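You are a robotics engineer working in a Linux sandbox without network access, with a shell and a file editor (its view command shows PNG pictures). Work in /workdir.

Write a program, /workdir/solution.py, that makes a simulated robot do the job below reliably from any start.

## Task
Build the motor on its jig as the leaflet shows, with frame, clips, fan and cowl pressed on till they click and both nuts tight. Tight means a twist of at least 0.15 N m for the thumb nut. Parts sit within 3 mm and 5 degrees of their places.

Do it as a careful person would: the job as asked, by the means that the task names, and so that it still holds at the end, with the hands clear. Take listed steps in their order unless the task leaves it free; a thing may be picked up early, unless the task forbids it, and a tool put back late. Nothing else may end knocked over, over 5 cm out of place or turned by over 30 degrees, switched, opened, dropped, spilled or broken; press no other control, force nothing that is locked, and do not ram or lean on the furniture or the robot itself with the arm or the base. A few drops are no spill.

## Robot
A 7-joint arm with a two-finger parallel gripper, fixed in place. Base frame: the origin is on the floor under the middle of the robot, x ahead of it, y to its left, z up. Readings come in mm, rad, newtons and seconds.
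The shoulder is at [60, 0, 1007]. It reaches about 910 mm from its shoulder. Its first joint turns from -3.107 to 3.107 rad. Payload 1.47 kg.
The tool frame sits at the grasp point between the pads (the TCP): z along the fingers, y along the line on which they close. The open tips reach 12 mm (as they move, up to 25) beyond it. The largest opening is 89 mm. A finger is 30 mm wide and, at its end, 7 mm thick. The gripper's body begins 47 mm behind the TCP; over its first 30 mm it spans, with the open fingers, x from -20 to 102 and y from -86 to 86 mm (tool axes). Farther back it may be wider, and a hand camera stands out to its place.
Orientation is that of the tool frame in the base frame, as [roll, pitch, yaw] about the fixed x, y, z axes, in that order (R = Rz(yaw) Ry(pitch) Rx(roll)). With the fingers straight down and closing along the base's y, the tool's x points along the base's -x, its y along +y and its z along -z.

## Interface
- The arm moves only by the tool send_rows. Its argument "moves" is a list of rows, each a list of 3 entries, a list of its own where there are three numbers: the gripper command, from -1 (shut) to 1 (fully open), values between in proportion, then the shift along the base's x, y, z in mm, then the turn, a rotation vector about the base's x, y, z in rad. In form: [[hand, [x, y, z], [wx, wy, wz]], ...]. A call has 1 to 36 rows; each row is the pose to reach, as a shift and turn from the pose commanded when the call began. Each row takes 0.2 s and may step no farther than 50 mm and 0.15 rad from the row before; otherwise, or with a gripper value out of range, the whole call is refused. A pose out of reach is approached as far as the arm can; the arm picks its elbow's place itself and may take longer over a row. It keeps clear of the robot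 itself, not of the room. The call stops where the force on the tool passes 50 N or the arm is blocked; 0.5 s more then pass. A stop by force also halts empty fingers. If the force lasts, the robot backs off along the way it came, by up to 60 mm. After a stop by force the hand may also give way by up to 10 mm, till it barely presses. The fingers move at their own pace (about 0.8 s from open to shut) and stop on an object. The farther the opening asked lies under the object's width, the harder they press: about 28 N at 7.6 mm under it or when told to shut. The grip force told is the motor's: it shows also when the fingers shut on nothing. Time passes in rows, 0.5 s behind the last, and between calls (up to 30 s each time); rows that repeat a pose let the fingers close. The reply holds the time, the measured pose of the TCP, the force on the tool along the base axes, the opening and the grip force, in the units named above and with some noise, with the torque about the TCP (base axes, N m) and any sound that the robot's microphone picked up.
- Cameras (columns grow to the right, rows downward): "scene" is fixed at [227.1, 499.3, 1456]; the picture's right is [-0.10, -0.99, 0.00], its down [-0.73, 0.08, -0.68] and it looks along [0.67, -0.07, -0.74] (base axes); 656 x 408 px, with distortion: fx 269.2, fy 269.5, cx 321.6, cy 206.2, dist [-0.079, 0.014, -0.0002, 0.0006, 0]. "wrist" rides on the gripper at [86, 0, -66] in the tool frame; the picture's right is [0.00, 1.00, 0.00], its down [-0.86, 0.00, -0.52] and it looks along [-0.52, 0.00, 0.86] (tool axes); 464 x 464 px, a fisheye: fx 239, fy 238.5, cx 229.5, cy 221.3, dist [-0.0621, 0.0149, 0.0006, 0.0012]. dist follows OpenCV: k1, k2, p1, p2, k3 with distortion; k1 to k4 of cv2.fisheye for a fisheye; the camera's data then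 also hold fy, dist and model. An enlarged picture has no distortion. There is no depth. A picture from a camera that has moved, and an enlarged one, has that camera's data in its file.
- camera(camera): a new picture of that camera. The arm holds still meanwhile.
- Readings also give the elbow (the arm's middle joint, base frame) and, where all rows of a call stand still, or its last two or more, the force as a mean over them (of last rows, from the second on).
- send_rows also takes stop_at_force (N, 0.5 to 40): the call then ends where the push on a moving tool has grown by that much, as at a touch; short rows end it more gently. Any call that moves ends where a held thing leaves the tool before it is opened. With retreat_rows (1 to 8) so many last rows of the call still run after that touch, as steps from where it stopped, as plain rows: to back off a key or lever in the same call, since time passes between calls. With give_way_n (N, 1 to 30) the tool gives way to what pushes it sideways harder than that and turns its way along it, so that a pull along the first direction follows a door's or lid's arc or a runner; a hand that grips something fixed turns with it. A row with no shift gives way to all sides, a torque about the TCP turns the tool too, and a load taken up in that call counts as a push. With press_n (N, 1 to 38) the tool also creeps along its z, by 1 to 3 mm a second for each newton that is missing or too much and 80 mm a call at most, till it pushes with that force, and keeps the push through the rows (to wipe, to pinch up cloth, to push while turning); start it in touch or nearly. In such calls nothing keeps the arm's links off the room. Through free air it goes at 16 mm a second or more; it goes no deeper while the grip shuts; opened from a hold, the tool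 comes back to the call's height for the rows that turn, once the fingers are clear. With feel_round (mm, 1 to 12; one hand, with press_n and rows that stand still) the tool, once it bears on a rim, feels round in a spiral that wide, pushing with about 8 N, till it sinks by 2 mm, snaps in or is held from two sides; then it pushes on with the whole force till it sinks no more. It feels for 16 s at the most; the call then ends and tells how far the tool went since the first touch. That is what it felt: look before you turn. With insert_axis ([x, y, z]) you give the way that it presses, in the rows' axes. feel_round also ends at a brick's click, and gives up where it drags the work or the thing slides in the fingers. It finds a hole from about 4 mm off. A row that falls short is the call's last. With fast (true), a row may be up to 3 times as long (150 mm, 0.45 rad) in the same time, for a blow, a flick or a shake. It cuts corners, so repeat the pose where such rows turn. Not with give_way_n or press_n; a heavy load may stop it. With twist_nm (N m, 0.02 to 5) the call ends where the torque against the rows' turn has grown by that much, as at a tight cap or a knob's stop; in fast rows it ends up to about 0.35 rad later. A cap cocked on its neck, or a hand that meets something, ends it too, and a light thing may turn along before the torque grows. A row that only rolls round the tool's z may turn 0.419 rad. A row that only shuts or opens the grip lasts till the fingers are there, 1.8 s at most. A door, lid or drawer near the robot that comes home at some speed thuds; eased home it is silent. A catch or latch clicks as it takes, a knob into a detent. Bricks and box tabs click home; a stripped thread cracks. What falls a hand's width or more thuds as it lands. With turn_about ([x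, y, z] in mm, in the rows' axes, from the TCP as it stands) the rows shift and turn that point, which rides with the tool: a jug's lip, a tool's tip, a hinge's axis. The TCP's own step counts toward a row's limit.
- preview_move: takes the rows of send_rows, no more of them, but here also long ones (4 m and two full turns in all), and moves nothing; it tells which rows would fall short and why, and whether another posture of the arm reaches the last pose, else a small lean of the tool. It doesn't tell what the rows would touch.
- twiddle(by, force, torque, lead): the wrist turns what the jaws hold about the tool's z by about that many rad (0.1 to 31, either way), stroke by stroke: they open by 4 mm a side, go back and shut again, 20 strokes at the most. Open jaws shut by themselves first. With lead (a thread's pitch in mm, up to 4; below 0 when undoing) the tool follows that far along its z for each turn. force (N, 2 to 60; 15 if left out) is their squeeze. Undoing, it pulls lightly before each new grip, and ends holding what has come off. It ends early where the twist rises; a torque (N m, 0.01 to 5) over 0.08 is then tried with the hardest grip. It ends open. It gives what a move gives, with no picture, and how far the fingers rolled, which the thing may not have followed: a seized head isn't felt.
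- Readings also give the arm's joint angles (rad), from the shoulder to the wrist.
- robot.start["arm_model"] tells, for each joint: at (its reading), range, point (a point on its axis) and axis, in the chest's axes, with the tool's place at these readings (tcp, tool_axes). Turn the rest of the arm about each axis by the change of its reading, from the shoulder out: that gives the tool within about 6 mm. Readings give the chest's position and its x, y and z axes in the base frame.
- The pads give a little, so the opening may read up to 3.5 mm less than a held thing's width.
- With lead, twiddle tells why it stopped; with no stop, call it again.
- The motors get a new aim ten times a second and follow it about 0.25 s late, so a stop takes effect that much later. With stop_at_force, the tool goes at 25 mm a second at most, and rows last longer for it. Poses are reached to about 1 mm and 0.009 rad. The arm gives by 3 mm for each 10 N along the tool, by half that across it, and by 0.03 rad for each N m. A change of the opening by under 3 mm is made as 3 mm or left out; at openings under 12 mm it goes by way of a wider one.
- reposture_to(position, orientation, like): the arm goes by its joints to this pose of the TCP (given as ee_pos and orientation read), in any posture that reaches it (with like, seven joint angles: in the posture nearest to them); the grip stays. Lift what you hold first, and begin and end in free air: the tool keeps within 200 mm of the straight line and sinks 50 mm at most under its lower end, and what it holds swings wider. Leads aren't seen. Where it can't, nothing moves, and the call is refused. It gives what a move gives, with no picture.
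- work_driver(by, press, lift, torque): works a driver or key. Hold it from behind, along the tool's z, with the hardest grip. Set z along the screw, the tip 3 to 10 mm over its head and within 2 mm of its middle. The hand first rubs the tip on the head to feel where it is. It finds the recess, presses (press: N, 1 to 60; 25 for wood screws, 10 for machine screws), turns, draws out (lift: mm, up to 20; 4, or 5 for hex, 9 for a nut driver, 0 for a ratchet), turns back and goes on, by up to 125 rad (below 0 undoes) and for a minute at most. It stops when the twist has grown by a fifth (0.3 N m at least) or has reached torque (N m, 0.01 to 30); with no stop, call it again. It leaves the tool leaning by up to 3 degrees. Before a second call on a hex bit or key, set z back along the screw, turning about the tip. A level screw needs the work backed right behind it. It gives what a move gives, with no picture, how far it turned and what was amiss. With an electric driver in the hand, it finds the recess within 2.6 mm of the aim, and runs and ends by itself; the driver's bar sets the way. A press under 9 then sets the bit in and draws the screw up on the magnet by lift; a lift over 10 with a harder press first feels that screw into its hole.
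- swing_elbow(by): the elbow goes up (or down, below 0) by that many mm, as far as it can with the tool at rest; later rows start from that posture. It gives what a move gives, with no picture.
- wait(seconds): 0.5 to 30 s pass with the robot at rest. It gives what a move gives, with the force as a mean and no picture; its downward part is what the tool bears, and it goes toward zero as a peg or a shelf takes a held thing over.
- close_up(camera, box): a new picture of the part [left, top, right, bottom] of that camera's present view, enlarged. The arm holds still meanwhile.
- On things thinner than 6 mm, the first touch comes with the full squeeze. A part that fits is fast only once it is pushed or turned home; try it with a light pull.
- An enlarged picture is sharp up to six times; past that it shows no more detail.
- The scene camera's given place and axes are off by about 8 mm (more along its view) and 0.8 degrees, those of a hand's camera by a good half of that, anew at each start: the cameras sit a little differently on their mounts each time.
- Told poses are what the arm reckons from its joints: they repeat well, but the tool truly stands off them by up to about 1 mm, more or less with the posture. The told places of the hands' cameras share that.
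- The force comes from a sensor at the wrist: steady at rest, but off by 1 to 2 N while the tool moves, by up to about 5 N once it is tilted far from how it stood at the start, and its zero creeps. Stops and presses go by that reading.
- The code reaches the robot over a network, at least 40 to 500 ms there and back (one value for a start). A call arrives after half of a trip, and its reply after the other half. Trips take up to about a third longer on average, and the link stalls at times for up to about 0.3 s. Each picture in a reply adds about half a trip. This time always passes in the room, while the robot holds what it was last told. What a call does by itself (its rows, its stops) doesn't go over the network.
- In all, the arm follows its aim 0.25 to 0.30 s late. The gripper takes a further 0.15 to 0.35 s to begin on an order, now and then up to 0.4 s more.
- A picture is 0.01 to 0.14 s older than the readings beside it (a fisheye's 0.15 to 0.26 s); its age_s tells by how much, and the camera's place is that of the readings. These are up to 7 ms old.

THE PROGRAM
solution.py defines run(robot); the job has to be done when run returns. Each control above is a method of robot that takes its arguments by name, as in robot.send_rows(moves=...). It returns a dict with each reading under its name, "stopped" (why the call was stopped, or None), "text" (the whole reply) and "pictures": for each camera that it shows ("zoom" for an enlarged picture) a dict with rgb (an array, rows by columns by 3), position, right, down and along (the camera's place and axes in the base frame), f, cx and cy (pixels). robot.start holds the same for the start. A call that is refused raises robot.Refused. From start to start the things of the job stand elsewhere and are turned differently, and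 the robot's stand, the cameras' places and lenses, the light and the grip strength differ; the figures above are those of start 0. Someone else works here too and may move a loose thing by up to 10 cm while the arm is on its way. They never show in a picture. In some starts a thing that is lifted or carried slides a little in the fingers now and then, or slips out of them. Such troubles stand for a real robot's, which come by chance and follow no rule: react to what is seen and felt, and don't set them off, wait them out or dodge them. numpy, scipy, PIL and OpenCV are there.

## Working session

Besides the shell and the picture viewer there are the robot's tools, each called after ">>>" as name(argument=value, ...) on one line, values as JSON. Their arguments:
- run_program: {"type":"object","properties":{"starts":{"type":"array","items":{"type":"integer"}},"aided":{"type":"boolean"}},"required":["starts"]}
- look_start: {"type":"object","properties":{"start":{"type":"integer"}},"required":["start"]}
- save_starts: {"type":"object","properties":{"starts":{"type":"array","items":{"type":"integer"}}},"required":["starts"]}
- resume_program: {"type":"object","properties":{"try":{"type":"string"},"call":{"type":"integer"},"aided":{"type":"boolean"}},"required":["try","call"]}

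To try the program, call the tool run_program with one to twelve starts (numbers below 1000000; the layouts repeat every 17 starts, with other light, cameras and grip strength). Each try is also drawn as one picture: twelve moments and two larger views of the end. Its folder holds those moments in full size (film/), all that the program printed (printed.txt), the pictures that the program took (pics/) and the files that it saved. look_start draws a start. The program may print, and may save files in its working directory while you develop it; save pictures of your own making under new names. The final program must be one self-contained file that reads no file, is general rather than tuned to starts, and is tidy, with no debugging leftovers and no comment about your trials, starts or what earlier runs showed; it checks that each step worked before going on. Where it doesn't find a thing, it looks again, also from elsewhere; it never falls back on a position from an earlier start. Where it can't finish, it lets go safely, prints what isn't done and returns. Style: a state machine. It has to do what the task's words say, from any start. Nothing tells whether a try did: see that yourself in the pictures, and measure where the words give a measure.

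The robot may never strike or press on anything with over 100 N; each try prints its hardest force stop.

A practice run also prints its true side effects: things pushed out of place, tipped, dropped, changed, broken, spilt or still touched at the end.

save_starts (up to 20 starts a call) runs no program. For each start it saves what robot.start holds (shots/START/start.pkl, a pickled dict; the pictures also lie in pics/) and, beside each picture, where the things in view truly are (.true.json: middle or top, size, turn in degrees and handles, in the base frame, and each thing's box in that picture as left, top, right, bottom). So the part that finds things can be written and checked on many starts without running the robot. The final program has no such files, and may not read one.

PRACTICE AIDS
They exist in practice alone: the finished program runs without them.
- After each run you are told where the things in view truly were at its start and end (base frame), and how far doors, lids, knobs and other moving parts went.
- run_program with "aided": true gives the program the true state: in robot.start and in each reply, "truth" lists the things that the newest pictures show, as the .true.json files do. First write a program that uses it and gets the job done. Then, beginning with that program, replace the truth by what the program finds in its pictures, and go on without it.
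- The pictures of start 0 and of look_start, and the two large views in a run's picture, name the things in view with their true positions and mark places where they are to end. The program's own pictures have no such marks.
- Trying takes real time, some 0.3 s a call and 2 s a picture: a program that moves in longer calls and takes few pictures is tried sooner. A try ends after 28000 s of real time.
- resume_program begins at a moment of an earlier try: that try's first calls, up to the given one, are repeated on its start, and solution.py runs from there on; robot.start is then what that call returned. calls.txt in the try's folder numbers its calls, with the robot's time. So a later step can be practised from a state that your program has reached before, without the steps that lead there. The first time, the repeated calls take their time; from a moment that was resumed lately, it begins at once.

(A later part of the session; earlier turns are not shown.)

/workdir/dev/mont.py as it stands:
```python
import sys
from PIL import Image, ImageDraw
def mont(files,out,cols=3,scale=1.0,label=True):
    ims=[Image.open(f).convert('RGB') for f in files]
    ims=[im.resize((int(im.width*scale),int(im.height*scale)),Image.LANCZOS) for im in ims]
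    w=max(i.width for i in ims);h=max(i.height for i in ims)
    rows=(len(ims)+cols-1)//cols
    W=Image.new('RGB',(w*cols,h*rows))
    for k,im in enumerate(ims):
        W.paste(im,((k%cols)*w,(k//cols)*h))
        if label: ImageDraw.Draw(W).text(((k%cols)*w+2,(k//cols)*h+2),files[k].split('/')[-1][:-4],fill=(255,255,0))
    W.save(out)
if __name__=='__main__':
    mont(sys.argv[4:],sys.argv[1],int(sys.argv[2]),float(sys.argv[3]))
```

```bash
cd /workdir; cat src/d_hand.py; cat dev/t_dev.py; cat dev/lg2.sh dev/ov.sh dev/off.py
```

```text
# ----------------------------------------------------------------------------------------- motion

WIDEST = 89.0
SPARE_REACH = 8.0


def bearing_of(position):
    """The direction of a position from the shoulder."""
    return np.arctan2(position[1], position[0] - 60)


def wrist_turn(tool):
    """About how far the wrist is turned from its middle, where the camera faces away from the shoulder."""
    return wrap(yaw_of(tool) - bearing_of(tool[:3, 3]))


def path(start, end, stride, swing):
    """Poses from start to end in a straight line; the wrist turns the way that keeps it off its stops."""
    first = bearing_of(start[:3, 3]) + wrist_turn(start)
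    turn = bearing_of(end[:3, 3]) + wrist_turn(end) - first
    level = pose(yaw=-first) @ start
    lean = turn_of(pose(yaw=-first - turn) @ end @ inverse(level))
    line = end[:3, 3] - start[:3, 3]
    count = int(np.ceil(max(np.linalg.norm(line) / stride, (abs(turn) + np.linalg.norm(lean)) / swing, 1e-6)))
    poses = []
    for share in np.arange(1, count + 1) / count:
        step = pose(yaw=first + share * turn, lean=share * lean) @ level
        step[:3, 3] = start[:3, 3] + share * line
        poses.append(step)
    return poses


class Hand:
    """The tool: where it is told to be (aim), where it is (pose), what it feels, hears and sees."""

    def __init__(self, robot):
        self.robot, self.command, self.sounds, self.fell_short = robot, 1.0, [], False
        self.read(robot.start)
        self.aim = self.pose.copy()
        self.lens = robot.start["pictures"]["wrist"]
        self.on_tool = inverse(self.pose) @ View(self.lens, self.pose, self.width).told
        self.mount, self.bias = np.eye(4), np.zeros(3)
        model = robot.start["arm_model"]
        joints = np.array(model["point"])
        self.shoulder = joints[1] + robot.start["chest position"]
        self.arm_length = np.linalg.norm(joints[3] - joints[1]) + np.linalg.norm(joints[5] - joints[3])
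        wrist = (np.array(model["tcp"]) - joints[5]) @ np.array(model["tool_axes"]).T
        self.hand_length, self.wrist_offset = wrist[2], np.linalg.norm(wrist[:2])

    def read(self, reply):
        self.reply = reply
        self.pose = pose(reply["ee_pos"], lean=Rotation.from_euler("xyz", reply["orientation"]).as_rotvec())
        self.force = np.array(reply["wrist_force"])
        self.width = reply["opening"]
        self.fell_short |= "out of reach" in reply["text"]
        self.sounds += [line for line in reply["text"].splitlines() if line.startswith("heard")]
        return reply

    @property
    def position(self):
        return self.pose[:3, 3]

    @property
    def tangled(self):
        """Whether the arm has strayed far from its usual posture."""
        _, _, upper_roll, _, lower_roll, wrist_bend, _ = self.reply["joint angles"]
        return (self.fell_short or abs(upper_roll) > 0.8 or abs(lower_roll) > 1.4 or wrist_bend < 0.1
                or tilt_of(self.pose) < 125 * DEG)

    def rows(self, poses):
        return [[self.command, (step[:3, 3] - self.aim[:3, 3]).tolist(), turn_of(step @ inverse(self.aim)).tolist()]
                for step in poses]

    def run(self, poses, **limits):
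        """Sends poses as rows. True if the arm ran through them all."""
        while poses:
            count = 1
            while count < min(len(poses), 36) and np.linalg.norm(turn_of(poses[count] @ inverse(self.aim))) < 2.8:
                count += 1
            batch, poses = poses[:count], poses[count:]
            reply = self.read(self.robot.send_rows(moves=self.rows(batch), **limits))
            self.aim = batch[-1].copy()
            if reply["stopped"] or "out of reach" in reply["text"]:
                self.aim = self.pose.copy()
                return False
        astray = inverse(self.aim) @ self.pose
        if np.linalg.norm(astray[:3, 3]) > 2.5 or np.linalg.norm(turn_of(astray)) > 0.02:
            self.aim = self.pose.copy()
        return True

    def move(self, *targets, width=None, stride=45.0, swing=0.14, rest=0, **limits):
        """Goes through the targets in straight lines and rests for some rows. True if it got there."""
        if width is not None:
            self.command = float(np.clip(2 * width / WIDEST - 1, -1, 1))
        poses = [self.aim]
        for target in targets:
            poses += path(poses[-1], target, stride, swing)
        return self.run(poses[1:] + [poses[-1]] * rest, **limits)

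    def grip(self, width):
        self.move(width=width, rest=2)

    def settle(self, target, tolerance=0.5):
        """Brings the measured pose onto the target by aiming off."""
        for _ in range(3):
            miss = target @ inverse(self.pose)
            error = (target[:3, 3] - self.position) * [1, 1, 0]
            if np.linalg.norm(error) < tolerance and np.linalg.norm(turn_of(miss)) < 0.007:
                return
            aim = pose(self.aim[:3, 3] + 0.6 * error, lean=0.6 * turn_of(miss)) @ pose(lean=turn_of(self.aim))
            self.move(shift(z=3) @ aim, aim, rest=3)

    def spare_reach(self, tool):
        """How much the arm is short of full stretch with the tool there."""
        line = carry(tool, (0, 0, -self.hand_length)) - self.shoulder
        along = line @ tool[:3, 2]
        return self.arm_length - np.hypot(along, np.linalg.norm(line - along * tool[:3, 2]) - self.wrist_offset)

    def drawn_in(self, tool):
        """The pose, drawn towards the robot as far as the arm needs it."""
        while self.spare_reach(tool) < SPARE_REACH:
            tool = shift(*-2 * heading(bearing_of(tool[:3, 3]))) @ tool
        return tool

    def straighten(self, target):
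        """Goes to the target with the elbow up and the wrist off its stops."""
        bearing = bearing_of(target[:3, 3])
        self.read(self.robot.reposture_to(
            position=target[:3, 3].tolist(), orientation=Rotation.from_matrix(target[:3, :3]).as_euler("xyz").tolist(),
            like=[bearing, 0.0, 0.0, 1.8, 0.0, 1.3, -wrist_turn(target)]))
        self.aim, self.fell_short = self.pose.copy() if self.reply["stopped"] else target.copy(), False

    def eye_at(self, position, yaw, tilt=0.0):
        """The tool's pose that puts the camera at a position."""
        tool = tool_pose((0, 0, 0), yaw, tilt)
        return shift(*(position - carry(tool, self.on_tool[:3, 3]))) @ tool

    def learn_mount(self, sightings, frame):
        """Finds the camera's true place on the hand from traced edges of one thing, and returns that thing's pose."""
        views = [view for view, _, _ in sightings]
        terms = np.vstack([np.c_[view.reading[:3, :3], np.eye(3)[:, :2]] for view in views])
        offsets = np.concatenate([view.told[:3, 3] - view.reading[:3, 3] for view in views])
        solved = np.linalg.lstsq(terms, offsets, rcond=None)[0]
        self.on_tool[:3, 3], self.bias = solved[:3], np.r_[solved[3:], 0]
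        turn = pose(lean=turn_of(self.on_tool))

        def unpack(x):
            return inverse(turn) @ pose((x[0], x[1], 0), lean=x[2:5] / 200) @ turn, frame @ pose(x[5:8], x[8] / 100)

        def errors(x):
            mount, place = unpack(x)
            return np.concatenate([view.correct(mount, self.bias).misfit(place, edges, trace)
                                   for view, edges, trace in sightings])

        rough = least_squares(errors, np.zeros(9), loss="soft_l1").x
        self.mount, place = unpack(least_squares(errors, rough, loss="cauchy", f_scale=0.5).x)
        return place

    def slide_mount(self, rise):
        """Corrects the camera's place along the hand, given that things are higher by rise than it showed."""
        turn = pose(lean=turn_of(self.on_tool))
        self.mount = inverse(turn) @ shift(z=-rise) @ turn @ self.mount

    def seen(self, picture):
        view = View(picture, self.pose.copy(), self.width).correct(self.mount, self.bias)
        view.reading = self.pose.copy()
        view.tool[:3, 3] = view.told[:3, 3] - self.bias - self.pose[:3, :3] @ self.on_tool[:3, 3]
        return view

    def look_wide(self):
        return self.seen(self.robot.camera(camera="wrist")["pictures"]["wrist"])

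    def look(self, points, margin=0.0):
        """A close-up that takes in the points, with a margin around them."""
        local = carry(inverse(self.pose @ self.on_tool @ self.mount), np.atleast_2d(points))
        pixels = lens(self.lens, local)
        extra = margin * self.lens["f"] / np.linalg.norm(local, axis=1, keepdims=True)
        low, high = (pixels - extra).min(0), (pixels + extra).max(0)
        size = np.array(self.lens["rgb"].shape[1::-1])
        half = np.clip((high - low).max() / 2, size.min() / 12, size.min() / 3)
        middle = np.clip((low + high) / 2, half, size - half)
        corners = [int(round(value)) for value in (*(middle - half), *(middle + half))]
        return self.seen(self.robot.close_up(camera="wrist", box=corners)["pictures"]["zoom"])




# ===== dev harness =====
import pickle, time, json, os, traceback, io
np.set_printoptions(precision=2,suppress=True,linewidth=170)
_SH={k:v for k,v in list(globals().items()) if isinstance(v,Shape)}
_SH.update({'H:'+k:HOLDERS[v] for k,v in list(_SH.items()) if v in HOLDERS})
class _P(pickle.Pickler):
    def persistent_id(s,o):
        if isinstance(o,Shape): return [k for k,v in _SH.items() if v is o][0]
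        if isinstance(o,_Proxy) or isinstance(o,Plan): return 'ROBOT'
    def reducer_override(s,o):
        if type(o).__name__ in ('Thing','Hand','Palette','Job','View','Grasp','DropJob') and not isinstance(o,type):
            return (dict,([('__cls',type(o).__name__.replace('Drop','')),('d',o.__dict__)],))
        return NotImplemented
def _dump(o,f):
    with open(f,'wb') as h: _P(h).dump(o)
def _load(f,robot):
    class U(pickle.Unpickler):
        def persistent_load(s,k): return robot if k=='ROBOT' else _SH[k]
    memo={}
    def fix(o):
        if isinstance(o,dict) and '__cls' in o:
            if id(o) not in memo:
                c=globals()[o['__cls']]; n=c.__new__(c); memo[id(o)]=n
                n.__dict__.update({k:fix(v) for k,v in o['d'].items()})
            return memo[id(o)]
        if isinstance(o,list): return [fix(x) for x in o]
        if isinstance(o,tuple): return tuple(fix(x) for x in o)
        return o
    root=U(open(f,'rb')).load()
    return fix(root)
_LOG=None
_last=['']
def log(*a):
    if a and str(a[0]).startswith(('!! TEST','==')): _last[0]=a[0]
    print(*a,file=_LOG,flush=True)
class _Proxy:
    def __init__(s,r): s.r=r; s.n=0; s.start=r.start; s.Refused=r.Refused; s.job=None
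    def __getattr__(s,name):
        f=getattr(s.r,name)
        def g(**kw):
            s.n+=1
            rep=f(**kw)
            if 'ee_pos' in rep and name not in('camera','close_up'):
                k={a:b for a,b in kw.items() if a not in('moves','like','orientation','position')}
                p=np.array(rep['ee_pos'])
                if s.job and s.job.jig and s.job.palette: p=carry(inverse(s.job.jig.pose),p)
                known=('time_s','ee_pos','orientation','wrist_force','moment','opening','grasp_force','joint angles','elbow','chest','joints allow','mean force')
                extra=[l for l in rep['text'].splitlines() if not l.startswith(known)]
                extra=[l[:17] if l.startswith('stopped in row') and 'as much as was asked' in l else l for l in extra]
                k={a[:4]:b for a,b in k.items()}
                log(f"   #{s.n} {name if name!='send_rows' else len(kw['moves'])} {k or ''} t{rep['time_s']:.0f} p{p.round(1)} F{np.array(rep['wrist_force'])} w{rep['opening']}",*extra)
            return rep
        return g
_fit=fit; _R=None; _quiet=[False]; _cnt=[0]; _scores=[]
def fit(views,thing,slack,screens=(),pivot=None,reach=1.2):
    r=_fit(views,thing,slack,screens,pivot,reach)
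    _scores.append(round(r.score,2))
    if not _quiet[0]:
      job=_R.job
      for v in views:
        _cnt[0]+=1
        im=cv2.resize(v.picture['rgb'][...,::-1],None,fx=1.5,fy=1.5,interpolation=cv2.INTER_CUBIC)
        im=(np.clip(im/np.percentile(im,99.5),0,1)**0.75*255).astype(np.uint8).copy()
        e=v.edges_of(r,screens)
        for p in (v.project(carry(r.pose,e[:,:3])) if len(e) else []): cv2.circle(im,(int((p[0]+.5)*1.5),int((p[1]+.5)*1.5)),1,(0,0,255),-1)
        nm=f"ov/{_R.n:04d}_{_cnt[0]%10}_{r.shape.name.replace(' ','')[:8]}.jpg"; cv2.imwrite(nm,im)
      L=inverse(job.jig.pose)@r.pose
      log(f"   fit {nm[3:-4]} s{r.score:.2f} n{len(e)} J{L[:3,3]} yaw{yaw_of(L)/DEG:.1f} up{L[:2,2]/DEG}")
    return r
_identify=identify
def identify(views,shape,spot,screens):
    q=_quiet[0]; _quiet[0]=True; t=time.time(); n=len(_scores); r=_identify(views,shape,spot,screens); _quiet[0]=False
    log(f"   identify at {carry(inverse(_R.job.jig.pose),spot)} {time.time()-t:.0f}s",sorted(_scores[n:])[::-1][:8],f'tilt {tilt_of(r.pose)/DEG:.0f} bottom {r.bottom-_R.job.bench:.1f}')
    fit(views,r,[1e-4]*6,screens); _quiet[0]=q
    return r
_seen=Hand.seen
def _seen2(self,picture):
    v=_seen(self,picture)
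    if self.robot.job.palette: pickle.dump(dict(picture=picture,tool=v.tool,width=v.width,reading=v.reading,mount=self.mount,bias=self.bias),open(f'views/{self.robot.n:04d}.pkl','wb'))
    return v
Hand.seen=_seen2
class DropJob(Job):
    k=None; armed=False
    @property
    def step(self): return STEPS[self.k or 0]
    @property
    def accounted_for(self): return sum(t.shape is self.step.shape for t in self.loose)>=sum(s.shape is self.step.shape for s in STEPS)
    def choose(self):
        if self.k is None:
            if not self.todo: return None
            self.k=self.todo.pop(0); self.armed=True; self.setbacks=0; self.n0=_R.n
            self.rng=np.random.default_rng(int(abs(self.jig.pose[0,3])*1e4)+self.k+len(self.todo))
        if not self.armed:
            others=[t for t in self.loose[:-1] if t.shape is self.step.shape]
            for t in others: t.score=-9
        try: return Job.choose(self)
        finally:
            for t in self.loose: t.score=max(t.score,0.8)
    def bring(self):
        hand=self.hand
        if self.armed:
            self.armed=False; r=self.rng
            to=self.jig.pose[:3,3]-hand.position; to[2]=0
            T=shift(*to/np.linalg.norm(to)*r.uniform(10,50))@hand.aim
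            T=T@pose(lean=(r.uniform(-.35,.35),r.choice([.45,-.45]) if hand.spare_reach(T)>100 else .3,0))
            self.ferry(shift(z=30)@T); hand.grip(hand.width+25); hand.move(shift(z=60)@hand.aim); hand.move(width=0,rest=4)
            raise Trouble('test drop')
        self.measure_held()
        print(f'OK {self.step.shape.name} calls {self.n0}-{_R.n} setbacks {self.setbacks}')
        self.ferry(shift(z=50)@self.grasp.tool); hand.move(self.grasp.tool,stride=4,rest=1,stop_at_force=5); self.let_go()
        self.loose.append(self.part); self.k=None
        return self.choose
    def withdraw(self):
        print(f'FAILED {self.step.shape.name} calls {self.n0}-{_R.n}: {self.trouble}'); self.hand.grip(self.hand.width+8); self.held=None; self.k=None
        return self.choose
    def survey(self):
        if self.first_sights: self.trouble='not found'; return self.withdraw
        return Job.survey(self)
_run=Hand.run; _plan={}; _arm=[None]
def _run2(self,poses,**limits):
    if _arm[0] is None: return _run(self,poses,**limits)
    k=min(_arm[0],len(poses)-1); _arm[0]=None
    rows=self.rows(poses[:k+4]); c=float(np.clip(2*(self.width+9)/WIDEST-1,-1,1))
    for r in rows[max(k-1,0):]: r[0]=c
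    log(f'!! TEST DROP at row {k} of {len(poses)}'); print(f'test drop step {len(self.robot.job.built)} {self.robot.job.step.shape.name} call {self.robot.n} row {k}/{len(poses)}')
    self.read(self.robot.send_rows(moves=rows)); self.aim=self.pose.copy()
    return False
Hand.run=_run2
def run(robot):
    global _LOG,_R,CRAMPED
    _LOG=open('log.txt','w')
    for d in('ov','views','st'): os.makedirs(d,exist_ok=True)
    cfg=json.load(open('/workdir/dev/cfg.json'))
    _R=R=_Proxy(robot)
    if robot.start['time_s']>1:
        job,name,R.n=_load(cfg['state'],R); state=getattr(job,cfg.get('goto') or name)
        print('replay off by',job.hand.position-robot.start['ee_pos']); job.hand.read(robot.start); job.hand.aim=job.hand.pose.copy()
        if os.path.exists('/workdir/dev/hook.py'): exec(open('/workdir/dev/hook.py').read())
    else:
        job=Job(R); state=job.find_jig
    if cfg.get('drops'): job.__class__=DropJob; job.todo=list(cfg['drops'])
    rng=np.random.default_rng(int(job.hand.lens['rgb'].sum())+cfg.get('seed',0))
    if cfg.get('slips'): _plan.update({int(k):int(max(rng.uniform(0.4,4.5)-1.2,0)/0.2) for k in rng.choice(cfg.get('among') or range(19),cfg['slips'],replace=False)})
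    nudges=set(rng.choice([3,4,7,8,9,10,11,12,14,15,16,17,18],cfg.get('nudges',0),replace=False).tolist()); cramped=CRAMPED
    R.job=job; t0=time.time(); last=None
    while state:
        name=state.__name__
        if name in('choose','check','set_down'): _dump((job,name,R.n),f'st/{R.n:04d}_{len(job.built)}_{name}.pkl')
        if len(job.built)>=cfg.get('until',99) and name=='choose': break
        log(f"== {len(job.built)} {job.step.shape.name if len(job.built)<len(STEPS) else ''} {name} call {R.n} real {time.time()-t0:.0f}")
        _quiet[0]=name in('find_jig','calibrate','survey','search')
        if name=='bring' and len(job.built) in _plan: _arm[0]=_plan.pop(len(job.built))
        CRAMPED=cramped
        if name=='choose' and len(job.built) in nudges and (job.setbacks or len(job.built) not in _plan): nudges.remove(len(job.built)); CRAMPED=-1
        sb=job.setbacks; job.trouble_before=job.trouble; job.trouble=''
        held=None if job.held is None else job.held.copy()
        try: state=job.advance(state) if hasattr(job,'advance') else state()
        except Exception as e:
            log(traceback.format_exc()[-900:]); print('EXC',name,repr(e)); break
        if not job.trouble: job.trouble=job.trouble_before
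        else:
            log('!! SETBACK',name,job.trouble); (name=='bring' and 'TEST' in _last[0]) or print(f'  s{len(job.built)} {name} #{R.n}: {job.trouble[4:44]}')
        if name=='bring' and state==job.insert and len(job.built) in cfg.get('off',[]):
            cfg['off'].remove(len(job.built)); d=rng.uniform(0.8,1.6)*heading(rng.uniform(0,7)); job.goal=shift(*d)@job.goal; log('   TEST aim off',d)
        if name=='calibrate': log('cal',_scores[-8:])
        if name=='touch_jig': log('jig',job.jig.pose[:3,3],yaw_of(job.jig.pose)/DEG,'mount',job.hand.mount[:3,3],turn_of(job.hand.mount)/DEG)
        if name in('survey',): log(' | '.join(f"{t.shape.name[:7]} {t.score:.2f} {t.middle[:2].round()}" for t in job.loose))
        if name=='count_in' and sb: print(f'  step {len(job.built)-1} done after {sb} setbacks')
        if name=='choose' and state==job.nudge: print('  nudge',R.n); log(f"   nudge cost {job.grasp.cost:.0f}",*[carry(inverse(job.jig.pose),p[:3,3]) for p in job.push])
        if name=='choose' and state==job.approach:
            log('   joints',np.array(job.hand.reply['joint angles']))
            g=job.grasp; T=g.tool; log(f"   grasp at {T[:3,3]} wrist {wrist_turn(T)/DEG:.0f} tilt {180-tilt_of(T)/DEG:.0f} room {clearance(T,g.span+g.play,job.obstacles(job.part)):.0f} cost {g.cost:.0f} span {g.span:.1f}"+('' if g.rest is None else f" TURN to {tilt_of(g.rest)/DEG:.0f} slant {180-tilt_of(g.rest@g.hold)/DEG:.0f} drop {g.drop:.1f}"))
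        if name=='bring' and held is not None and job.held is not None:
            c=(*job.step.grip,job.step.tips+3); log('   slip',carry(job.held,c)-carry(held,c),turn_of(job.held@inverse(held))/DEG)
    print('built',len(job.built),'real',round(time.time()-t0))
#!/bin/bash
# lg2.sh run from to [width]: condensed log between call numbers
cd /workdir; awk -v a=$2 -v b=$3 '{ if (match($0,/call [0-9]+/)) n=substr($0,RSTART+5,RLENGTH-5)+0; else if (match($0,/^   #[0-9]+/)) n=substr($0,5,RLENGTH-4)+0; if(n>=a&&n<=b)print}' runs/$1*/log.txt | grep -v -E "^   #[0-9]+ [0-9]+  t.*w[0-9.]+$|^== .* (approach|pick|release|choose|recover) |joints" | sed -E 's/; the commanded pose is now the measured one//; s/ +/ /g' | cut -c1-${4:-200}
#!/bin/bash
# ov.sh run from to [cols scale]
cd /workdir; f=$(ls runs/$1*/ov/* | awk -F/ -v a=$2 -v b=$3 '{n=substr($NF,1,4)+0; if(n>=a&&n<=b)print}')
python3 dev/mont.py pics/m.png ${4:-4} ${5:-0.55} $f
import sys,pickle,json,glob,time
sys.path.insert(0,'/workdir/dev')
from main import *
np.set_printoptions(precision=2,suppress=True,linewidth=170)
NAMES={'drive end shield':DRIVE_SHIELD,'fan end shield':FAN_SHIELD,'small ball bearing':BEARING,'curved magnet':MAGNET,'small armature':ARMATURE,'brush plate':BRUSH_PLATE,
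 'small carbon brush':BRUSH,'spacer sleeve':SLEEVE,'thumb nut':NUT,'brush clip':CLIP,'motor frame':FRAME}
def shape_of(n):
    if n in NAMES: return NAMES[n]
    if 'cowl' in n: return COWL
    if 'fan' in n: return FAN
def truth(s):
    out=[]
    for f in glob.glob(f'/workdir/shots/{s%17}/pics/*.true.json'):
        for t in json.load(open(f))['things']:
            sh=shape_of(t['name'])
            if sh is None: continue
            P=pose((*t['centre'][:2],t['foot_top_z'][0]),t['yaw']*DEG)
            if sh is MAGNET: P=P@shift(y=-17.6)
            if not any(o.shape is sh and gap(o.pose,P)<3 for o in out): out.append(Thing(sh,P))
    return out
def load(r):
    d=pickle.load(open(f'/workdir/runs/{r}/survey.pkl','rb'))
    views=[View(p,t,w).correct(d['mount'],d['bias']) for c,p,t,w in d['views']]
    cal=[View(p,t,w).correct(d['mount'],d['bias']) for p,t,w in d['cal']]
    return d,views,cal
RUNS=['008_start2','009_start0','009_start7','009_start11','009_start12']
def draw(view,things,k=2):
    im=cv2.resize(view.picture['rgb'][...,::-1],None,fx=k,fy=k,interpolation=cv2.INTER_CUBIC)
    im=np.clip(im*(200/np.percentile(im,99)),0,255).astype(np.uint8).copy()
    for t in things:
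        e=view.edges_of(t)
        if len(e)==0: continue
        for p in view.project(carry(t.pose,e[:,:3])):
            cv2.circle(im,(int((p[0]+.5)*k),int((p[1]+.5)*k)),0 if k<2 else 1,(0,0,255),-1)
    return im
def V(run,n):
    f=glob.glob(f'/workdir/runs/{run}*/views/{n:04d}.pkl')[0]
    d=pickle.load(open(f,'rb')); v=View(d['picture'],d['tool'],d['width']).correct(d['mount'],d['bias']); v.reading=d['reading']; v.name=f'{run}:{n}'
    return v
def state(run,pat=''):
    import main
    f=sorted(glob.glob(f'/workdir/runs/{run}*/st/*{pat}*'))[-1]
    class U(pickle.Unpickler):
        def persistent_load(s,k): return None if k=='ROBOT' else HOLDERS[getattr(main,k[2:])] if k[:2]=='H:' else {'PEG':HOLDERS[BEARING],'STAND':HOLDERS[ARMATURE]}.get(k) or getattr(main,k)
    memo={}
    def fix(o):
        if isinstance(o,dict) and '__cls' in o:
            if id(o) not in memo:
                c=getattr(main,o['__cls']); n=c.__new__(c); memo[id(o)]=n
                n.__dict__.update({k:fix(v) for k,v in o['d'].items()})
            return memo[id(o)]
        if isinstance(o,list): return [fix(x) for x in o]
        if isinstance(o,tuple): return tuple(fix(x) for x in o)
        return o
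    job=fix(U(open(f,'rb')).load())[0]; job.__dict__.setdefault('misses',[]); 'leaflet' in job.__dict__ or job.place_leaflet([]); return job
def show(items,cols=3,k=1.4,out='/workdir/pics/m.png',screens=()):
    ims=[]
    for it in items:
        v,things=it if isinstance(it,tuple) else (it,[])
        im=cv2.resize(v.picture['rgb'][...,::-1],None,fx=k,fy=k,interpolation=cv2.INTER_CUBIC)
        im=(np.clip(im/np.percentile(im,99.5),0,1)**0.7*255).astype(np.uint8).copy()
        for t in things:
            if isinstance(t,Thing):
                e=v.edges_of(t,screens); pts=carry(t.pose,e[:,:3]) if len(e) else []
            else: pts=t
            for p in (v.project(pts) if len(pts) else []): cv2.circle(im,(int((p[0]+.5)*k),int((p[1]+.5)*k)),1,(0,0,255),-1)
        cv2.putText(im,v.name,(3,14),0,0.5,(0,255,255),1); ims.append(im)
    while len(ims)%cols: ims.append(0*ims[0])
    cv2.imwrite(out,np.vstack([np.hstack(ims[i:i+cols]) for i in range(0,len(ims),cols)]))
```

```bash
cd /workdir; cat src/c_vision.py
```

```text
# ----------------------------------------------------------------------------------------- vision

class View:
    """A picture of the hand camera, with the camera's pose corrected by the calibration."""

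    def __init__(self, picture, tool, width):
        self.picture, self.tool, self.width = picture, tool, width
        self.image = cv2.GaussianBlur(picture["rgb"].astype(np.float32), (0, 0), 0.7)
        axes = np.array([picture["right"], picture["down"], picture["along"]]).T
        self.told = pose(picture["position"], lean=turn_of(axes))
        self.camera, self.edge_maps = self.told, {}

    def correct(self, mount, bias):
        self.camera = shift(*-bias) @ self.told @ mount
        return self

    @property
    def eye(self):
        return self.camera[:3, 3]

    def project(self, points):
        return lens(self.picture, (points - self.eye) @ self.camera[:3, :3])

    def inside(self, pixels, border=3):
        size = np.array(self.image.shape[1::-1])
        return ((pixels > border) & (pixels < size - 1 - border)).all(-1)

    def sample(self, pixels):
        """The colours at a table of pixels."""
        grid = pixels.astype(np.float32)
        return cv2.remap(self.image, grid[..., 0], grid[..., 1], cv2.INTER_CUBIC, borderMode=cv2.BORDER_REPLICATE)

    def visible(self, points, screens):
        """Which points are in the picture and hidden neither by the fingers nor by the things in screens."""
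        free = self.inside(self.project(points))
        for screen in [Thing(fingers(self.width), self.tool), *screens]:
            to_screen = inverse(screen.pose)
            free[free] = ~screen.shape.hides(carry(to_screen, points[free]), carry(to_screen, self.eye))
        return free

    def edges_of(self, thing, screens=()):
        """The thing's edge points, in its own frame, that should show."""
        edges = thing.shape.edges(carry(inverse(thing.pose), self.eye), thing.stray)
        return edges[self.visible(carry(thing.pose, edges[:, :3]), [thing, *screens])]

    def edge_map(self, blur):
        blur = round(blur, 1)
        if blur not in self.edge_maps:
            self.edge_maps[blur] = edge_directions(self.image, blur, np.ones(self.image.shape[:2], bool))
        return self.edge_maps[blur]

    def scale(self, point):
        """Pixels per mm at a point."""
        return self.picture["f"] / ((point - self.eye) @ self.camera[:3, 2])

    def trace(self, frame, edges, reach):
        """Looks across each edge point for the picture's edge: its pixel, the direction across, and if one is there."""
        points = carry(frame, edges[:, :3])
        pixels = self.project(points)
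        along = self.project(points + 0.1 * edges[:, 3:] @ frame[:3, :3].T) - pixels
        along /= np.maximum(np.linalg.norm(along, axis=1, keepdims=True), 1e-9)
        across = np.c_[along[:, 1], -along[:, 0]]
        steps = np.arange(-reach - 1, reach + 1.01, 0.5)
        line = pixels[:, None] + steps[:, None] * across[:, None]
        profile = np.mean([self.sample(line + side * along[:, None]) for side in (-2, -1, 0, 1, 2)], axis=0)
        slope = np.linalg.norm(profile[:, 2:] - profile[:, :-2], axis=2)
        before, here, after, steps = slope[:, :-2], slope[:, 1:-1], slope[:, 2:], steps[2:-2]
        merit = ((here >= before) & (here >= after)) * np.sqrt(here) * np.exp(-0.5 * (steps / (0.8 * reach)) ** 2)
        pick = np.arange(len(edges)), merit.argmax(1)
        bend = np.minimum(before[pick] - 2 * here[pick] + after[pick], -1e-6)
        offset = steps[pick[1]] + np.clip(0.25 * (before[pick] - after[pick]) / bend, -0.5, 0.5)
        return pixels + offset[:, None] * across, across, (merit[pick] > 0) & (here[pick] > 2.5)

    def misfit(self, frame, edges, trace):
        """How many pixels each traced edge lies from where the frame puts it."""
        pixels, across, found = trace
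        return ((self.project(carry(frame, edges[:, :3])) - pixels) * across).sum(1)[found]

    def colours(self, points, screens):
        """The colours at those of the points that show."""
        return self.sample(self.project(points)[None])[0][self.visible(points, screens)]


def lens(picture, points):
    """The pixels of points given in the camera's own axes."""
    flat, depth = points[..., :2], points[..., 2:]
    if picture.get("model") == "fisheye":
        radius = np.maximum(np.linalg.norm(flat, axis=-1, keepdims=True), 1e-9)
        angle = np.arctan2(radius, depth)
        flat = flat / radius * angle * np.polyval([*picture["dist"][::-1], 1], angle ** 2)
    else:
        flat = flat / np.maximum(depth, 1e-3)
    return flat * [picture["f"], picture.get("fy", picture["f"])] + [picture["cx"], picture["cy"]]


def edge_directions(image, blur, known):
    """The cosine and sine of twice the direction across the picture's edges, fading to zero where there is none."""
    logs = np.log(cv2.GaussianBlur(image, (0, 0), blur) + 25) * np.float32(max(blur, 1.0) / 32)
    dx, dy = cv2.Scharr(logs, -1, 1, 0), cv2.Scharr(logs, -1, 0, 1)
    xx, yy, xy = (dx * dx).sum(2), (dy * dy).sum(2), (dx * dy).sum(2)
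    floor = 0.02 ** 2 + 4 * np.median((xx + yy)[known]) if known.any() else 1.0
    weight = (known / (xx + yy + floor)).astype(np.float32)
    return (xx - yy) * weight, 2 * xy * weight


def tint_of(colours):
    """The logarithms of red and of blue over green."""
    logs = np.log(np.maximum(colours, 0) + 2)
    return logs[..., ::2] - logs[..., 1:2]


def closeness(tints, tint, spread):
    return np.exp(-(((tints - tint) ** 2).sum(-1) / (1.3 * spread) ** 2) ** 2).astype(np.float32)


@dataclass
class Palette:
    """The tints that the camera gives to the jig's neutral grey and to the bench."""
    grey: np.ndarray
    bench: np.ndarray

    def bears_out(self, view, thing, screens):
        """Whether the view shows the thing's colour in its place, and little there that is too light for it."""
        colours, paint = view.colours(thing.cloud, [thing, *screens]), thing.shape.paint
        bench = view.image[closeness(tint_of(view.image), self.bench, 0.08) > 0.5]
        painted = closeness(tint_of(colours) - self.grey, [paint.red, paint.blue], paint.spread)
        too_light = colours.mean(1) > paint.lightest * (bench.mean() if len(bench) else np.inf)
        return painted.sum() > 0.15 * len(colours) and too_light.mean() < 0.25


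class Plan:
    """A picture redrawn on a square of a plane (the frame's x and y), as maps of edge directions and colours."""

    def __init__(self, view, frame, half, cell, palette=None):
        self.view, self.frame, self.cell, self.palette = view, frame, cell, palette
        self.count = int(half / cell)
        grid = np.arange(-self.count, self.count + 1) * cell
        x, y = np.meshgrid(grid, grid)
        pixels = view.project(carry(frame, np.stack([x, y, 0 * x], -1)))
        fineness = view.scale(frame[:3, 3]) * cell
        image = cv2.GaussianBlur(view.image, (0, 0), max(0.5 * fineness, 0.3))
        image = cv2.remap(image, *pixels.astype(np.float32).transpose(2, 0, 1), cv2.INTER_LINEAR,
                          borderMode=cv2.BORDER_REPLICATE)
        self.known = view.inside(pixels)
        self.directions = edge_directions(image, 0.7, self.known)
        if palette:
            image = cv2.GaussianBlur(image, (0, 0), 0.7)
            self.tints, light = tint_of(image), image.mean(2)
            self.shade = np.log(light + 5)
            self.bench = closeness(self.tints, palette.bench, 0.08) * self.known
            around = [cv2.GaussianBlur(layer, (0, 0), 15 / cell) for layer in (light * self.bench, self.bench)]
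            self.light = light * (around[1] + 1e-6) / (around[0] + 1e-6 * light + 1e-9)

    def painted(self, paint):
        """Where the plan has that colour, 0 to 1."""
        fit_light = np.clip(np.minimum(self.light - paint.darkest, paint.lightest - self.light) * 5 + 1, 0, 1)
        return closeness(self.tints - self.palette.grey, [paint.red, paint.blue], paint.spread) * fit_light * self.known

    def bare(self, points):
        """Whether the plan shows bare bench at each of the points."""
        cells = (carry(inverse(self.frame), points)[..., :2] / self.cell + self.count).astype(np.float32)
        return cv2.remap(self.bench, cells[..., 0], cells[..., 1], cv2.INTER_LINEAR) > 0.5

    def covered(self, things):
        """Where the plan shows any of the things."""
        eye = carry(inverse(self.frame), self.view.eye)
        mask = np.zeros(self.known.shape, np.uint8)
        for thing in things:
            points = carry(inverse(self.frame), thing.cloud)
            spots = eye[:2] + (points[:, :2] - eye[:2]) * eye[2] / (eye[2] - points[:, 2:])
            cells = np.round(spots / self.cell).astype(int) + self.count
            column, row = cells[((cells >= 0) & (cells < len(mask))).all(1)].T
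            mask[row, column] = 1
        return cv2.dilate(mask, np.ones([2 * round(3 / self.cell) + 1] * 2, np.uint8)) > 0

    def newcomers(self, earlier, gone, known, holders, shape):
        """Points on the plane where the shape may have come to lie since an earlier plan from the same place.

        The things in gone were in that one, and those in known are in this one. An emptied holder counts for little.
        """
        both = self.known & earlier.known
        shade = self.shade - earlier.shade
        change = np.maximum(np.linalg.norm(self.tints - earlier.tints, axis=2) / 0.1,
                            abs(shade - np.median(shade[both])) / 0.4)
        left = earlier.covered(gone)
        new = ((change > 1) | left) & (self.bench < 0.5) & both & ~self.covered(known)
        new = cv2.morphologyEx(new.astype(np.float32), cv2.MORPH_OPEN, np.ones((2, 2)))
        emptied = left & self.covered(holders) & (closeness(self.tints, self.palette.grey, 0.12) > 0.5)
        weight = (0.4 + self.painted(shape.paint)) * np.where(emptied, 0.15, 1)
        heat = cv2.GaussianBlur(new * weight, (0, 0), 0.4 * shape.size / self.cell)
        rows, columns = np.indices(heat.shape)
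        spots = []
        while heat.max() > 0.1 and len(spots) < 4:
            row, column = np.unravel_index(heat.argmax(), heat.shape)
            spots.append(carry(self.frame, ((column - self.count) * self.cell, (row - self.count) * self.cell, 0)))
            heat[np.hypot(rows - row, columns - column) * self.cell < 1.2 * shape.size] = 0
        return spots

    def search(self, shape, level, yaws, count=1, within=np.inf, on_bench=False):
        """The places where the shape matches best, with its foot at that level over the plane.

        Its rims have to show as edges. With a palette, its face must also have its colour, and the ground
        beside it must not (or must be bare bench).
        """
        eye = carry(inverse(self.frame), self.view.eye)
        grow = eye[2] / (eye[2] - level - shape.face.top)
        rims = shape.rims[abs(shape.rims[:, 2] - shape.face.top) < 2.5]
        size = int((shape.radius + 6) * grow / self.cell) + 2
        x, y = np.meshgrid(*[np.arange(-size, size + 1) * self.cell / grow] * 2)
        if self.palette:
            paint = self.painted(shape.paint)
            ground = self.bench if on_bench else 1 - paint

        def mean_over(layer, kernel):
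            return cv2.filter2D(layer.astype(np.float32), -1, kernel.astype(np.float32), borderType=cv2.BORDER_CONSTANT)

        best, best_yaw = np.full(self.known.shape, -1.0), np.zeros(self.known.shape)
        for yaw in yaws:
            turn = pose(yaw=yaw)[:2, :2]
            column, row = (np.round(rims[:, :2] @ turn.T * grow / self.cell).astype(int) + size).T
            double = 2 * (np.arctan2(rims[:, 4], rims[:, 3]) + yaw + PI / 2)
            match = 0
            for direction, weight in zip(self.directions, (np.cos(double), np.sin(double))):
                kernel = np.zeros(x.shape)
                np.add.at(kernel, (row, column), weight / len(rims))
                match = match + mean_over(direction, kernel)
            if self.palette:
                distance = shape.face.outline(*(np.stack([x, y], -1) @ turn).transpose(2, 0, 1))
                face, beside = distance < -0.5, (distance > 2.5) & (distance < 6)
                colour = mean_over(paint, face / face.sum()) * mean_over(ground, beside / beside.sum())
                match = np.sqrt(np.maximum(match, 0) * np.maximum(colour, 0))
            best_yaw[match > best] = yaw
            best = np.maximum(best, match)
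        rows, columns = np.indices(best.shape)
        best[np.hypot(rows - self.count, columns - self.count) * self.cell > within] = -1
        things = []
        for _ in range(count):
            row, column = np.unravel_index(best.argmax(), best.shape)
            spot = eye[:2] + ((np.array([column, row]) - self.count) * self.cell - eye[:2]) / grow
            things.append(Thing(shape, self.frame @ pose((*spot, level), best_yaw[row, column]), best[row, column]))
            best[np.hypot(rows - row, columns - column) * self.cell < max(8.0, 0.4 * shape.radius)] = -1
        return things


def yaws_of(shape, cell, span=None):
    """Turns to try for a shape on a map with such cells: all, or those within span of zero."""
    if not shape.period:
        return [0.0]
    span = shape.period / 2 if span is None else min(span, shape.period / 2)
    count = int(np.ceil(span * shape.radius / (2.0 * cell)))
    return np.linspace(-span, span, 2 * count + 1)


def pivot_of(thing):
    return shift(*thing.middle)


def seek(view, thing, spans, screens=(), pivot=None, step=0.8):
    """The thing moved to where its edges match the view best, by at most spans along and about the pivot's axes."""
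    pivot = pivot_of(thing) if pivot is None else pivot
    edges = view.edges_of(thing, screens)
    if len(edges) < 8:
        return thing.moved(thing.pose, 0.0)
    edges = edges[::len(edges) // 150 + 1]
    local = inverse(pivot) @ thing.pose
    points, along = carry(local, edges[:, :3]), edges[:, 3:] @ local[:3, :3].T
    scale = view.scale(pivot[:3, 3])
    step = max(step, 1 / scale)
    cosines, sines = view.edge_map(max(0.7, 0.55 * step * scale))
    levers = [1, 1, 1] + [np.linalg.norm(np.delete(points, axis, 1), axis=1).mean() for axis in range(3)]
    grids = [np.linspace(-span, span, 2 * int(np.ceil(span * lever / step)) + 1) for span, lever in zip(spans, levers)]
    shifts = np.array(list(product(*grids[:3])))
    best = -1.0, thing.pose
    for lean in product(*grids[3:]):
        turned = pivot @ pose(lean=lean)
        places = carry(turned, points)
        run = view.project(places + 0.1 * along @ turned[:3, :3].T) - view.project(places)
        double = 2 * np.arctan2(run[:, 1], run[:, 0]) + PI
        pixels = view.project(places + (shifts @ pivot[:3, :3].T)[:, None])
        column, row = np.clip(pixels + 0.5, 0, np.array(cosines.shape[::-1]) - 1).astype(int).transpose(2, 0, 1)
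        match = (cosines[row, column] * np.cos(double) + sines[row, column] * np.sin(double)).mean(1)
        match *= 1 - 0.1 * np.linalg.norm(np.c_[shifts, np.tile(lean, (len(shifts), 1))] / np.add(spans, 1e-9), axis=1)
        if match.max() > best[0]:
            best = match.max(), pivot @ pose(shifts[match.argmax()], lean=lean) @ local
    return thing.moved(best[1], float(best[0]))


def fit(views, thing, slack, screens=(), pivot=None, reach=1.2):
    """The thing moved onto its edges in the views. slack is the doubt about its pose along and about the pivot's axes.

    The score is the share of its edges that the pictures show in their places.
    """
    pivot = pivot_of(thing) if pivot is None else pivot
    local, slack = inverse(pivot) @ thing.pose, np.array(slack, float)

    def moved(change):
        return pivot @ pose(change[:3] * slack[:3], lean=change[3:] * slack[3:]) @ local

    change = np.zeros(6)
    scale = views[0].scale(pivot[:3, 3])
    widest, blur = max(3.0, reach * scale), max(0.25, 0.08 * scale)
    for pixels in np.geomspace(widest, max(2.0, 0.4 * scale), 4):
        now = thing.moved(moved(change))
        edges = [view.edges_of(now, screens) for view in views]
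        if min(map(len, edges)) < 8:
            return now.moved(now.pose, 0.0)
        traces = [view.trace(now.pose, points, pixels) for view, points in zip(views, edges)]

        def errors(guess):
            frame = moved(guess)
            misfits = np.concatenate([v.misfit(frame, e, t) for v, e, t in zip(views, edges, traces)])
            softened = np.sign(misfits) * np.sqrt(np.log1p((misfits / (pixels / 4)) ** 2)) * pixels / 4
            return np.r_[softened / blur * np.sqrt(15 / max(len(misfits), 15)), guess]

        change = least_squares(errors, change, method="lm", max_nfev=70, x_scale=1.0, ftol=1e-4).x
    result = moved(change)
    support = []
    for view, points in zip(views, edges):
        tolerance = max(0.8, 0.2 * scale)
        near = abs(view.misfit(result, points, view.trace(result, points, max(3.0, 2 * tolerance))))
        support.append((near < tolerance).sum() / len(points))
    return thing.moved(result, float(np.mean(support)))


def locate(view, thing, doubt, screens=(), turn=6 * DEG):
    """A thing at a known height and lean as the view shows it, within doubt of where it is thought to be."""
    turns = thing.stray or thing.shape.period > 0
    near = seek(view, thing, (doubt, doubt, 0, 0, 0, turn * turns), screens)
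    lean = 0.02 if thing.stray else 0.003
    return fit([view], near, (5, 5, 0.3, lean, lean, 0.2 * turns + 1e-5), screens)


def likely_poses(view, shape, spot, step):
    """The ways in which the shape may lie near a spot according to one view, the likeliest first."""
    doubt, guesses = 6 + 0.3 * shape.size, []
    for rest, level in [(rest, 0) for rest in shape.rests] + [(pose(), STORED.get(shape))] * (shape in STORED):
        period = shape.period if abs(rest[2, 2]) > 0.99 else PI * (1 + (len(shape.flips) == 1 or shape.period > PI))
        tries = []
        for yaw in np.arange(0, period or 1e-9, 7.5 * DEG):
            thing = Thing(shape, pose(yaw=yaw) @ rest, stray=True)
            thing.pose = shift(*spot[:2] - thing.middle[:2], spot[2] + level - thing.bottom) @ thing.pose
            tries.append(seek(view, thing, (doubt, doubt, 0, 0, 0, 0), step=step))
        scores = np.array([thing.score for thing in tries])
        peaks = np.flatnonzero(scores >= maximum_filter1d(scores, 5, mode="wrap"))
        guesses += sorted((tries[index] for index in peaks), key=lambda thing: -thing.score)[:4]
    return sorted(guesses, key=lambda thing: -thing.score)


def identify(views, shape, spot, screens):
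    """The shape as it lies on or a little over a spot, any way up, according to two views."""
    step, fits = np.clip(shape.size / 20, 0.9, 2.0), []
    for first, second in views, views[::-1]:
        for guess in likely_poses(first, shape, spot, step)[:9]:
            guess = seek(first, guess, (step, step, 0, 0, 0, 9 * DEG), step=step / 2)
            sight = first.eye - guess.middle
            pivot = pose(guess.middle, lean=np.cross((0, 0, 1), sight) / np.linalg.norm(sight))
            propped = seek(second, guess, (0, 0, 14, 20 * DEG, 20 * DEG, 0), pivot=pivot, step=step)
            propped = seek(first, propped, (step, step, 0, 0, 0, 3 * DEG), step=step / 2)
            fits += [(1.0, fit(views, guess, (4, 4, 0.5, 0.02, 0.02, 0.2), screens, reach=2.2)),
                     (0.8, fit(views, propped, (4, 4, 4, 0.2, 0.2, 0.2), screens, reach=2.5))]

    def merit(entry):
        """How many edges a fit explains, weighed by how likely it is that the thing lies so."""
        weight, thing = entry
        thing.score = support(views, thing, screens)
        sunk = np.clip((spot[2] - 1.5 - thing.bottom) / 6, 0, 1)
        return weight * (1 - sunk) * (thing.score - 0.25) * sum(len(view.edges_of(thing, screens)) for view in views)

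    return max(sorted(fits, key=lambda entry: -entry[0] * entry[1].score)[:12], key=merit)[1]


def support(views, thing, screens):
    """The thing's score in views that may disagree by a fraction of a millimetre."""
    return np.mean([fit([view], thing, (0.5, 0.5, 0.2, 0.01, 0.01, 0.01), screens).score for view in views])


def candidates(view, centre, half, palette, shapes):
    """Places where the view may show each of the shapes, within half of a point on the bench."""
    plans = {cell: Plan(view, pose(centre), half, cell, palette) for cell in (1.0, 2.0)}
    finds = []
    for shape in shapes:
        cell = 2.0 if shape.radius > 24 and shape.period else 1.0
        level = STORED.get(shape, 0.0)
        things = plans[cell].search(shape, level, yaws_of(shape, 1.3 * cell), count=4, on_bench=shape not in STORED)
        finds += [(thing, view) for thing in things if thing.score > 0.25]
    return finds


def sort_out(finds, wanted, known):
    """The best of the finds: no more of a shape than wanted lists, and none in the place of another thing."""
    def clashes(thing, view, others):
        near = [other for other in others if gap(other.pose, thing.pose) < 160]
        return any(other.holds(thing.cloud, -0.5).mean() > 0.02 or not view.visible(thing.middle[None], [other])[0]
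                   or np.linalg.norm((other.middle - thing.middle)[:2]) < 10 for other in near)

    chosen = []
    queue = [(thing.score, False, thing, view) for thing, view in finds]
    while queue:
        queue.sort(key=lambda entry: entry[0])
        merit, fitted, thing, view = queue.pop()
        if merit < 0.35:
            break
        if sum(t.shape is thing.shape for t in chosen) >= wanted.count(thing.shape):
            continue
        if clashes(thing, view, known + chosen):
            continue
        if fitted:
            chosen.append(thing.moved(upright(thing.pose), merit))
        else:
            thing = locate(view, thing, 1 + 0.08 * thing.shape.height, turn=4 * DEG)
            queue.append((merit * np.sqrt(thing.score), True, thing, view))
    return chosen
```

```bash
cd /workdir; dev/lg2.sh 033_start65 555 640 170 | head -120
```

```text
 fit 0556_0_fan s1.00 n245 J[147.12 -12.34 -33.53] yaw60.0 up[-0.02 -0.02]
 #557 8 {'stop': 6} t1491 p[147.6 -12.7 -6. ] F[ 1.9 -1.3 0.6] w56.8
== 17 fan bring call 559 real 1392
!! TEST DROP at row 15 of 27
!! SETBACK bring the fan was lost or held up on the way
 slip [0. 0. 0.] [-0. 0. -0.]
== 17 fan search call 562 real 1397
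 identify at [-166.12 125.02 -33.41] 10s [0.43, 0.37, 0.36, 0.36, 0.35, 0.35, 0.35, 0.34] tilt 90 bottom 0.9
 fit 0568_2_fan s0.35 n346 J[-152.26 132.04 -10.54] yaw-11.4 up[-11.37 -56.16]
 identify at [-34.71 -60.71 -33.41] 12s [0.68, 0.68, 0.62, 0.59, 0.44, 0.37, 0.37, 0.37] tilt 93 bottom -0.0
 fit 0574_4_fan s0.37 n352 J[-36.05 -64.97 -10.81] yaw-179.9 up[-0.12 57.2 ]
 grasp at [514.63 226.21 774.49] wrist -161 tilt 32 room 13 cost 121 span 44.9 TURN to 180 slant 55 drop 0.0
 fit 0577_5_fan s0.23 n362 J[-43.07 -63.25 -10.86] yaw179.0 up[ 0.99 57.24]
 fit 0579_6_fan s0.20 n351 J[-36.37 -60.01 -10.82] yaw-173.8 up[-6.14 56.89]
!! SETBACK approach the fan is not where it was
== 17 fan search call 580 real 1544
 identify at [-167.18 126.08 -33.41] 11s [0.41, 0.41, 0.39, 0.38, 0.37, 0.36, 0.35, 0.35] tilt 108 bottom 10.8
 fit 0587_8_fan s0.38 n346 J[-168.13 135.25 2.5 ] yaw-176.6 up[-3.11 54.28]
 identify at [-36.83 -60.71 -33.41] 13s [0.43, 0.33, 0.32, 0.31, 0.28, 0.26, 0.25, 0.21] tilt 100 bottom 16.6
 fit 0595_0_fan s0.26 n347 J[-41.74 -61.12 7.15] yaw-178.8 up[ 2.27 56.31]
 identify at [-10.32 -49.03 -33.41] 9s [0.92, 0.91, 0.91, 0.86, 0.8, 0.78, 0.67, 0.62] tilt 134 bottom 0.3
 fit 0599_2_fan s0.44 n90 J[-17.4 -33.26 -7.87] yaw57.8 up[ 35.09 -22.06]
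 identify at [-64.4 -67.08 -33.41] 12s [0.54, 0.53, 0.39, 0.33, 0.31, 0.29, 0.29, 0.28] tilt 76 bottom 1.5
 fit 0603_4_fan s0.29 n365 J[-63.04 -47.44 -10.63] yaw3.3 up[ -1.15 -55.7 ]
 identify at [224.05 94.22 -33.41] 9s [0.62, 0.53, 0.37, 0.35, 0.34, 0.33, 0.31, 0.31] tilt 92 bottom 0.3
 fit 0607_6_fan s0.37 n346 J[224.45 121.62 -10.73] yaw-0.0 up[ -0. -57.26]
 identify at [269.73 102.86 -33.41] 8s [0.65, 0.4, 0.38, 0.36, 0.33, 0.29, 0.29, 0.29] tilt 72 bottom 17.5
 fit 0617_8_fan s0.27 n397 J[279.98 111.71 4.88] yaw21.6 up[ 20.29 -50.64]
 identify at [297.31 113.48 -33.41] 7s [0.64, 0.62, 0.41, 0.37, 0.36, 0.36, 0.33, 0.33] tilt 84 bottom -0.0
 fit 0621_0_fan s0.37 n350 J[297.12 120.7 -11.65] yaw180.0 up[ 0. 57.02]
 identify at [246.4 85.89 -33.41] 8s [0.26, 0.26, 0.22, 0.21, 0.21, 0.21, 0.2, 0.2] tilt 73 bottom -11.1
 fit 0625_2_fan s0.18 n349 J[249.95 78.26 -23.61] yaw-178.2 up[-2. 54.73]
 identify at [-305.95 75.27 -33.41] 7s [0.68, 0.59, 0.57, 0.49, 0.46, 0.44, 0.42, 0.41] tilt 84 bottom -0.0
 fit 0631_4_fan s0.49 n407 J[-315.07 87.9 -11.69] yaw-0.1 up[ -0.09 -57. ]
 identify at [-318.67 49.81 -33.41] 7s [0.48, 0.48, 0.37, 0.34, 0.32, 0.32, 0.31, 0.3] tilt 90 bottom 0.7
 fit 0635_6_fan s0.34 n412 J[-323.41 66.73 -10.84] yaw-9.6 up[ -9.55 -56.49]
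 identify at [-334.59 74.21 -33.41] 7s [0.75, 0.73, 0.71, 0.66, 0.53, 0.49, 0.47, 0.42] tilt 85 bottom 0.0
 fit 0639_8_fan s0.53 n410 J[-343.04 87.74 -11.58] yaw-0.0 up[ -0.03 -57.09]
```

```bash
cd /workdir; dev/ov.sh 033_start65 560 660 5 0.45; ls runs/033_start65*/; ls runs/033_start65*/film
```

```text
calls.txt
film
film.png
log.txt
ov
pics
printed.txt
solution.py
st
views
00_0s.png
01_59s.png
02_110s.png
03_209s.png
04_358s.png
05_555s.png
06_833s.png
07_1037s.png
08_1363s.png
09_1794s.png
10_2223s.png
11_2738s.png
```

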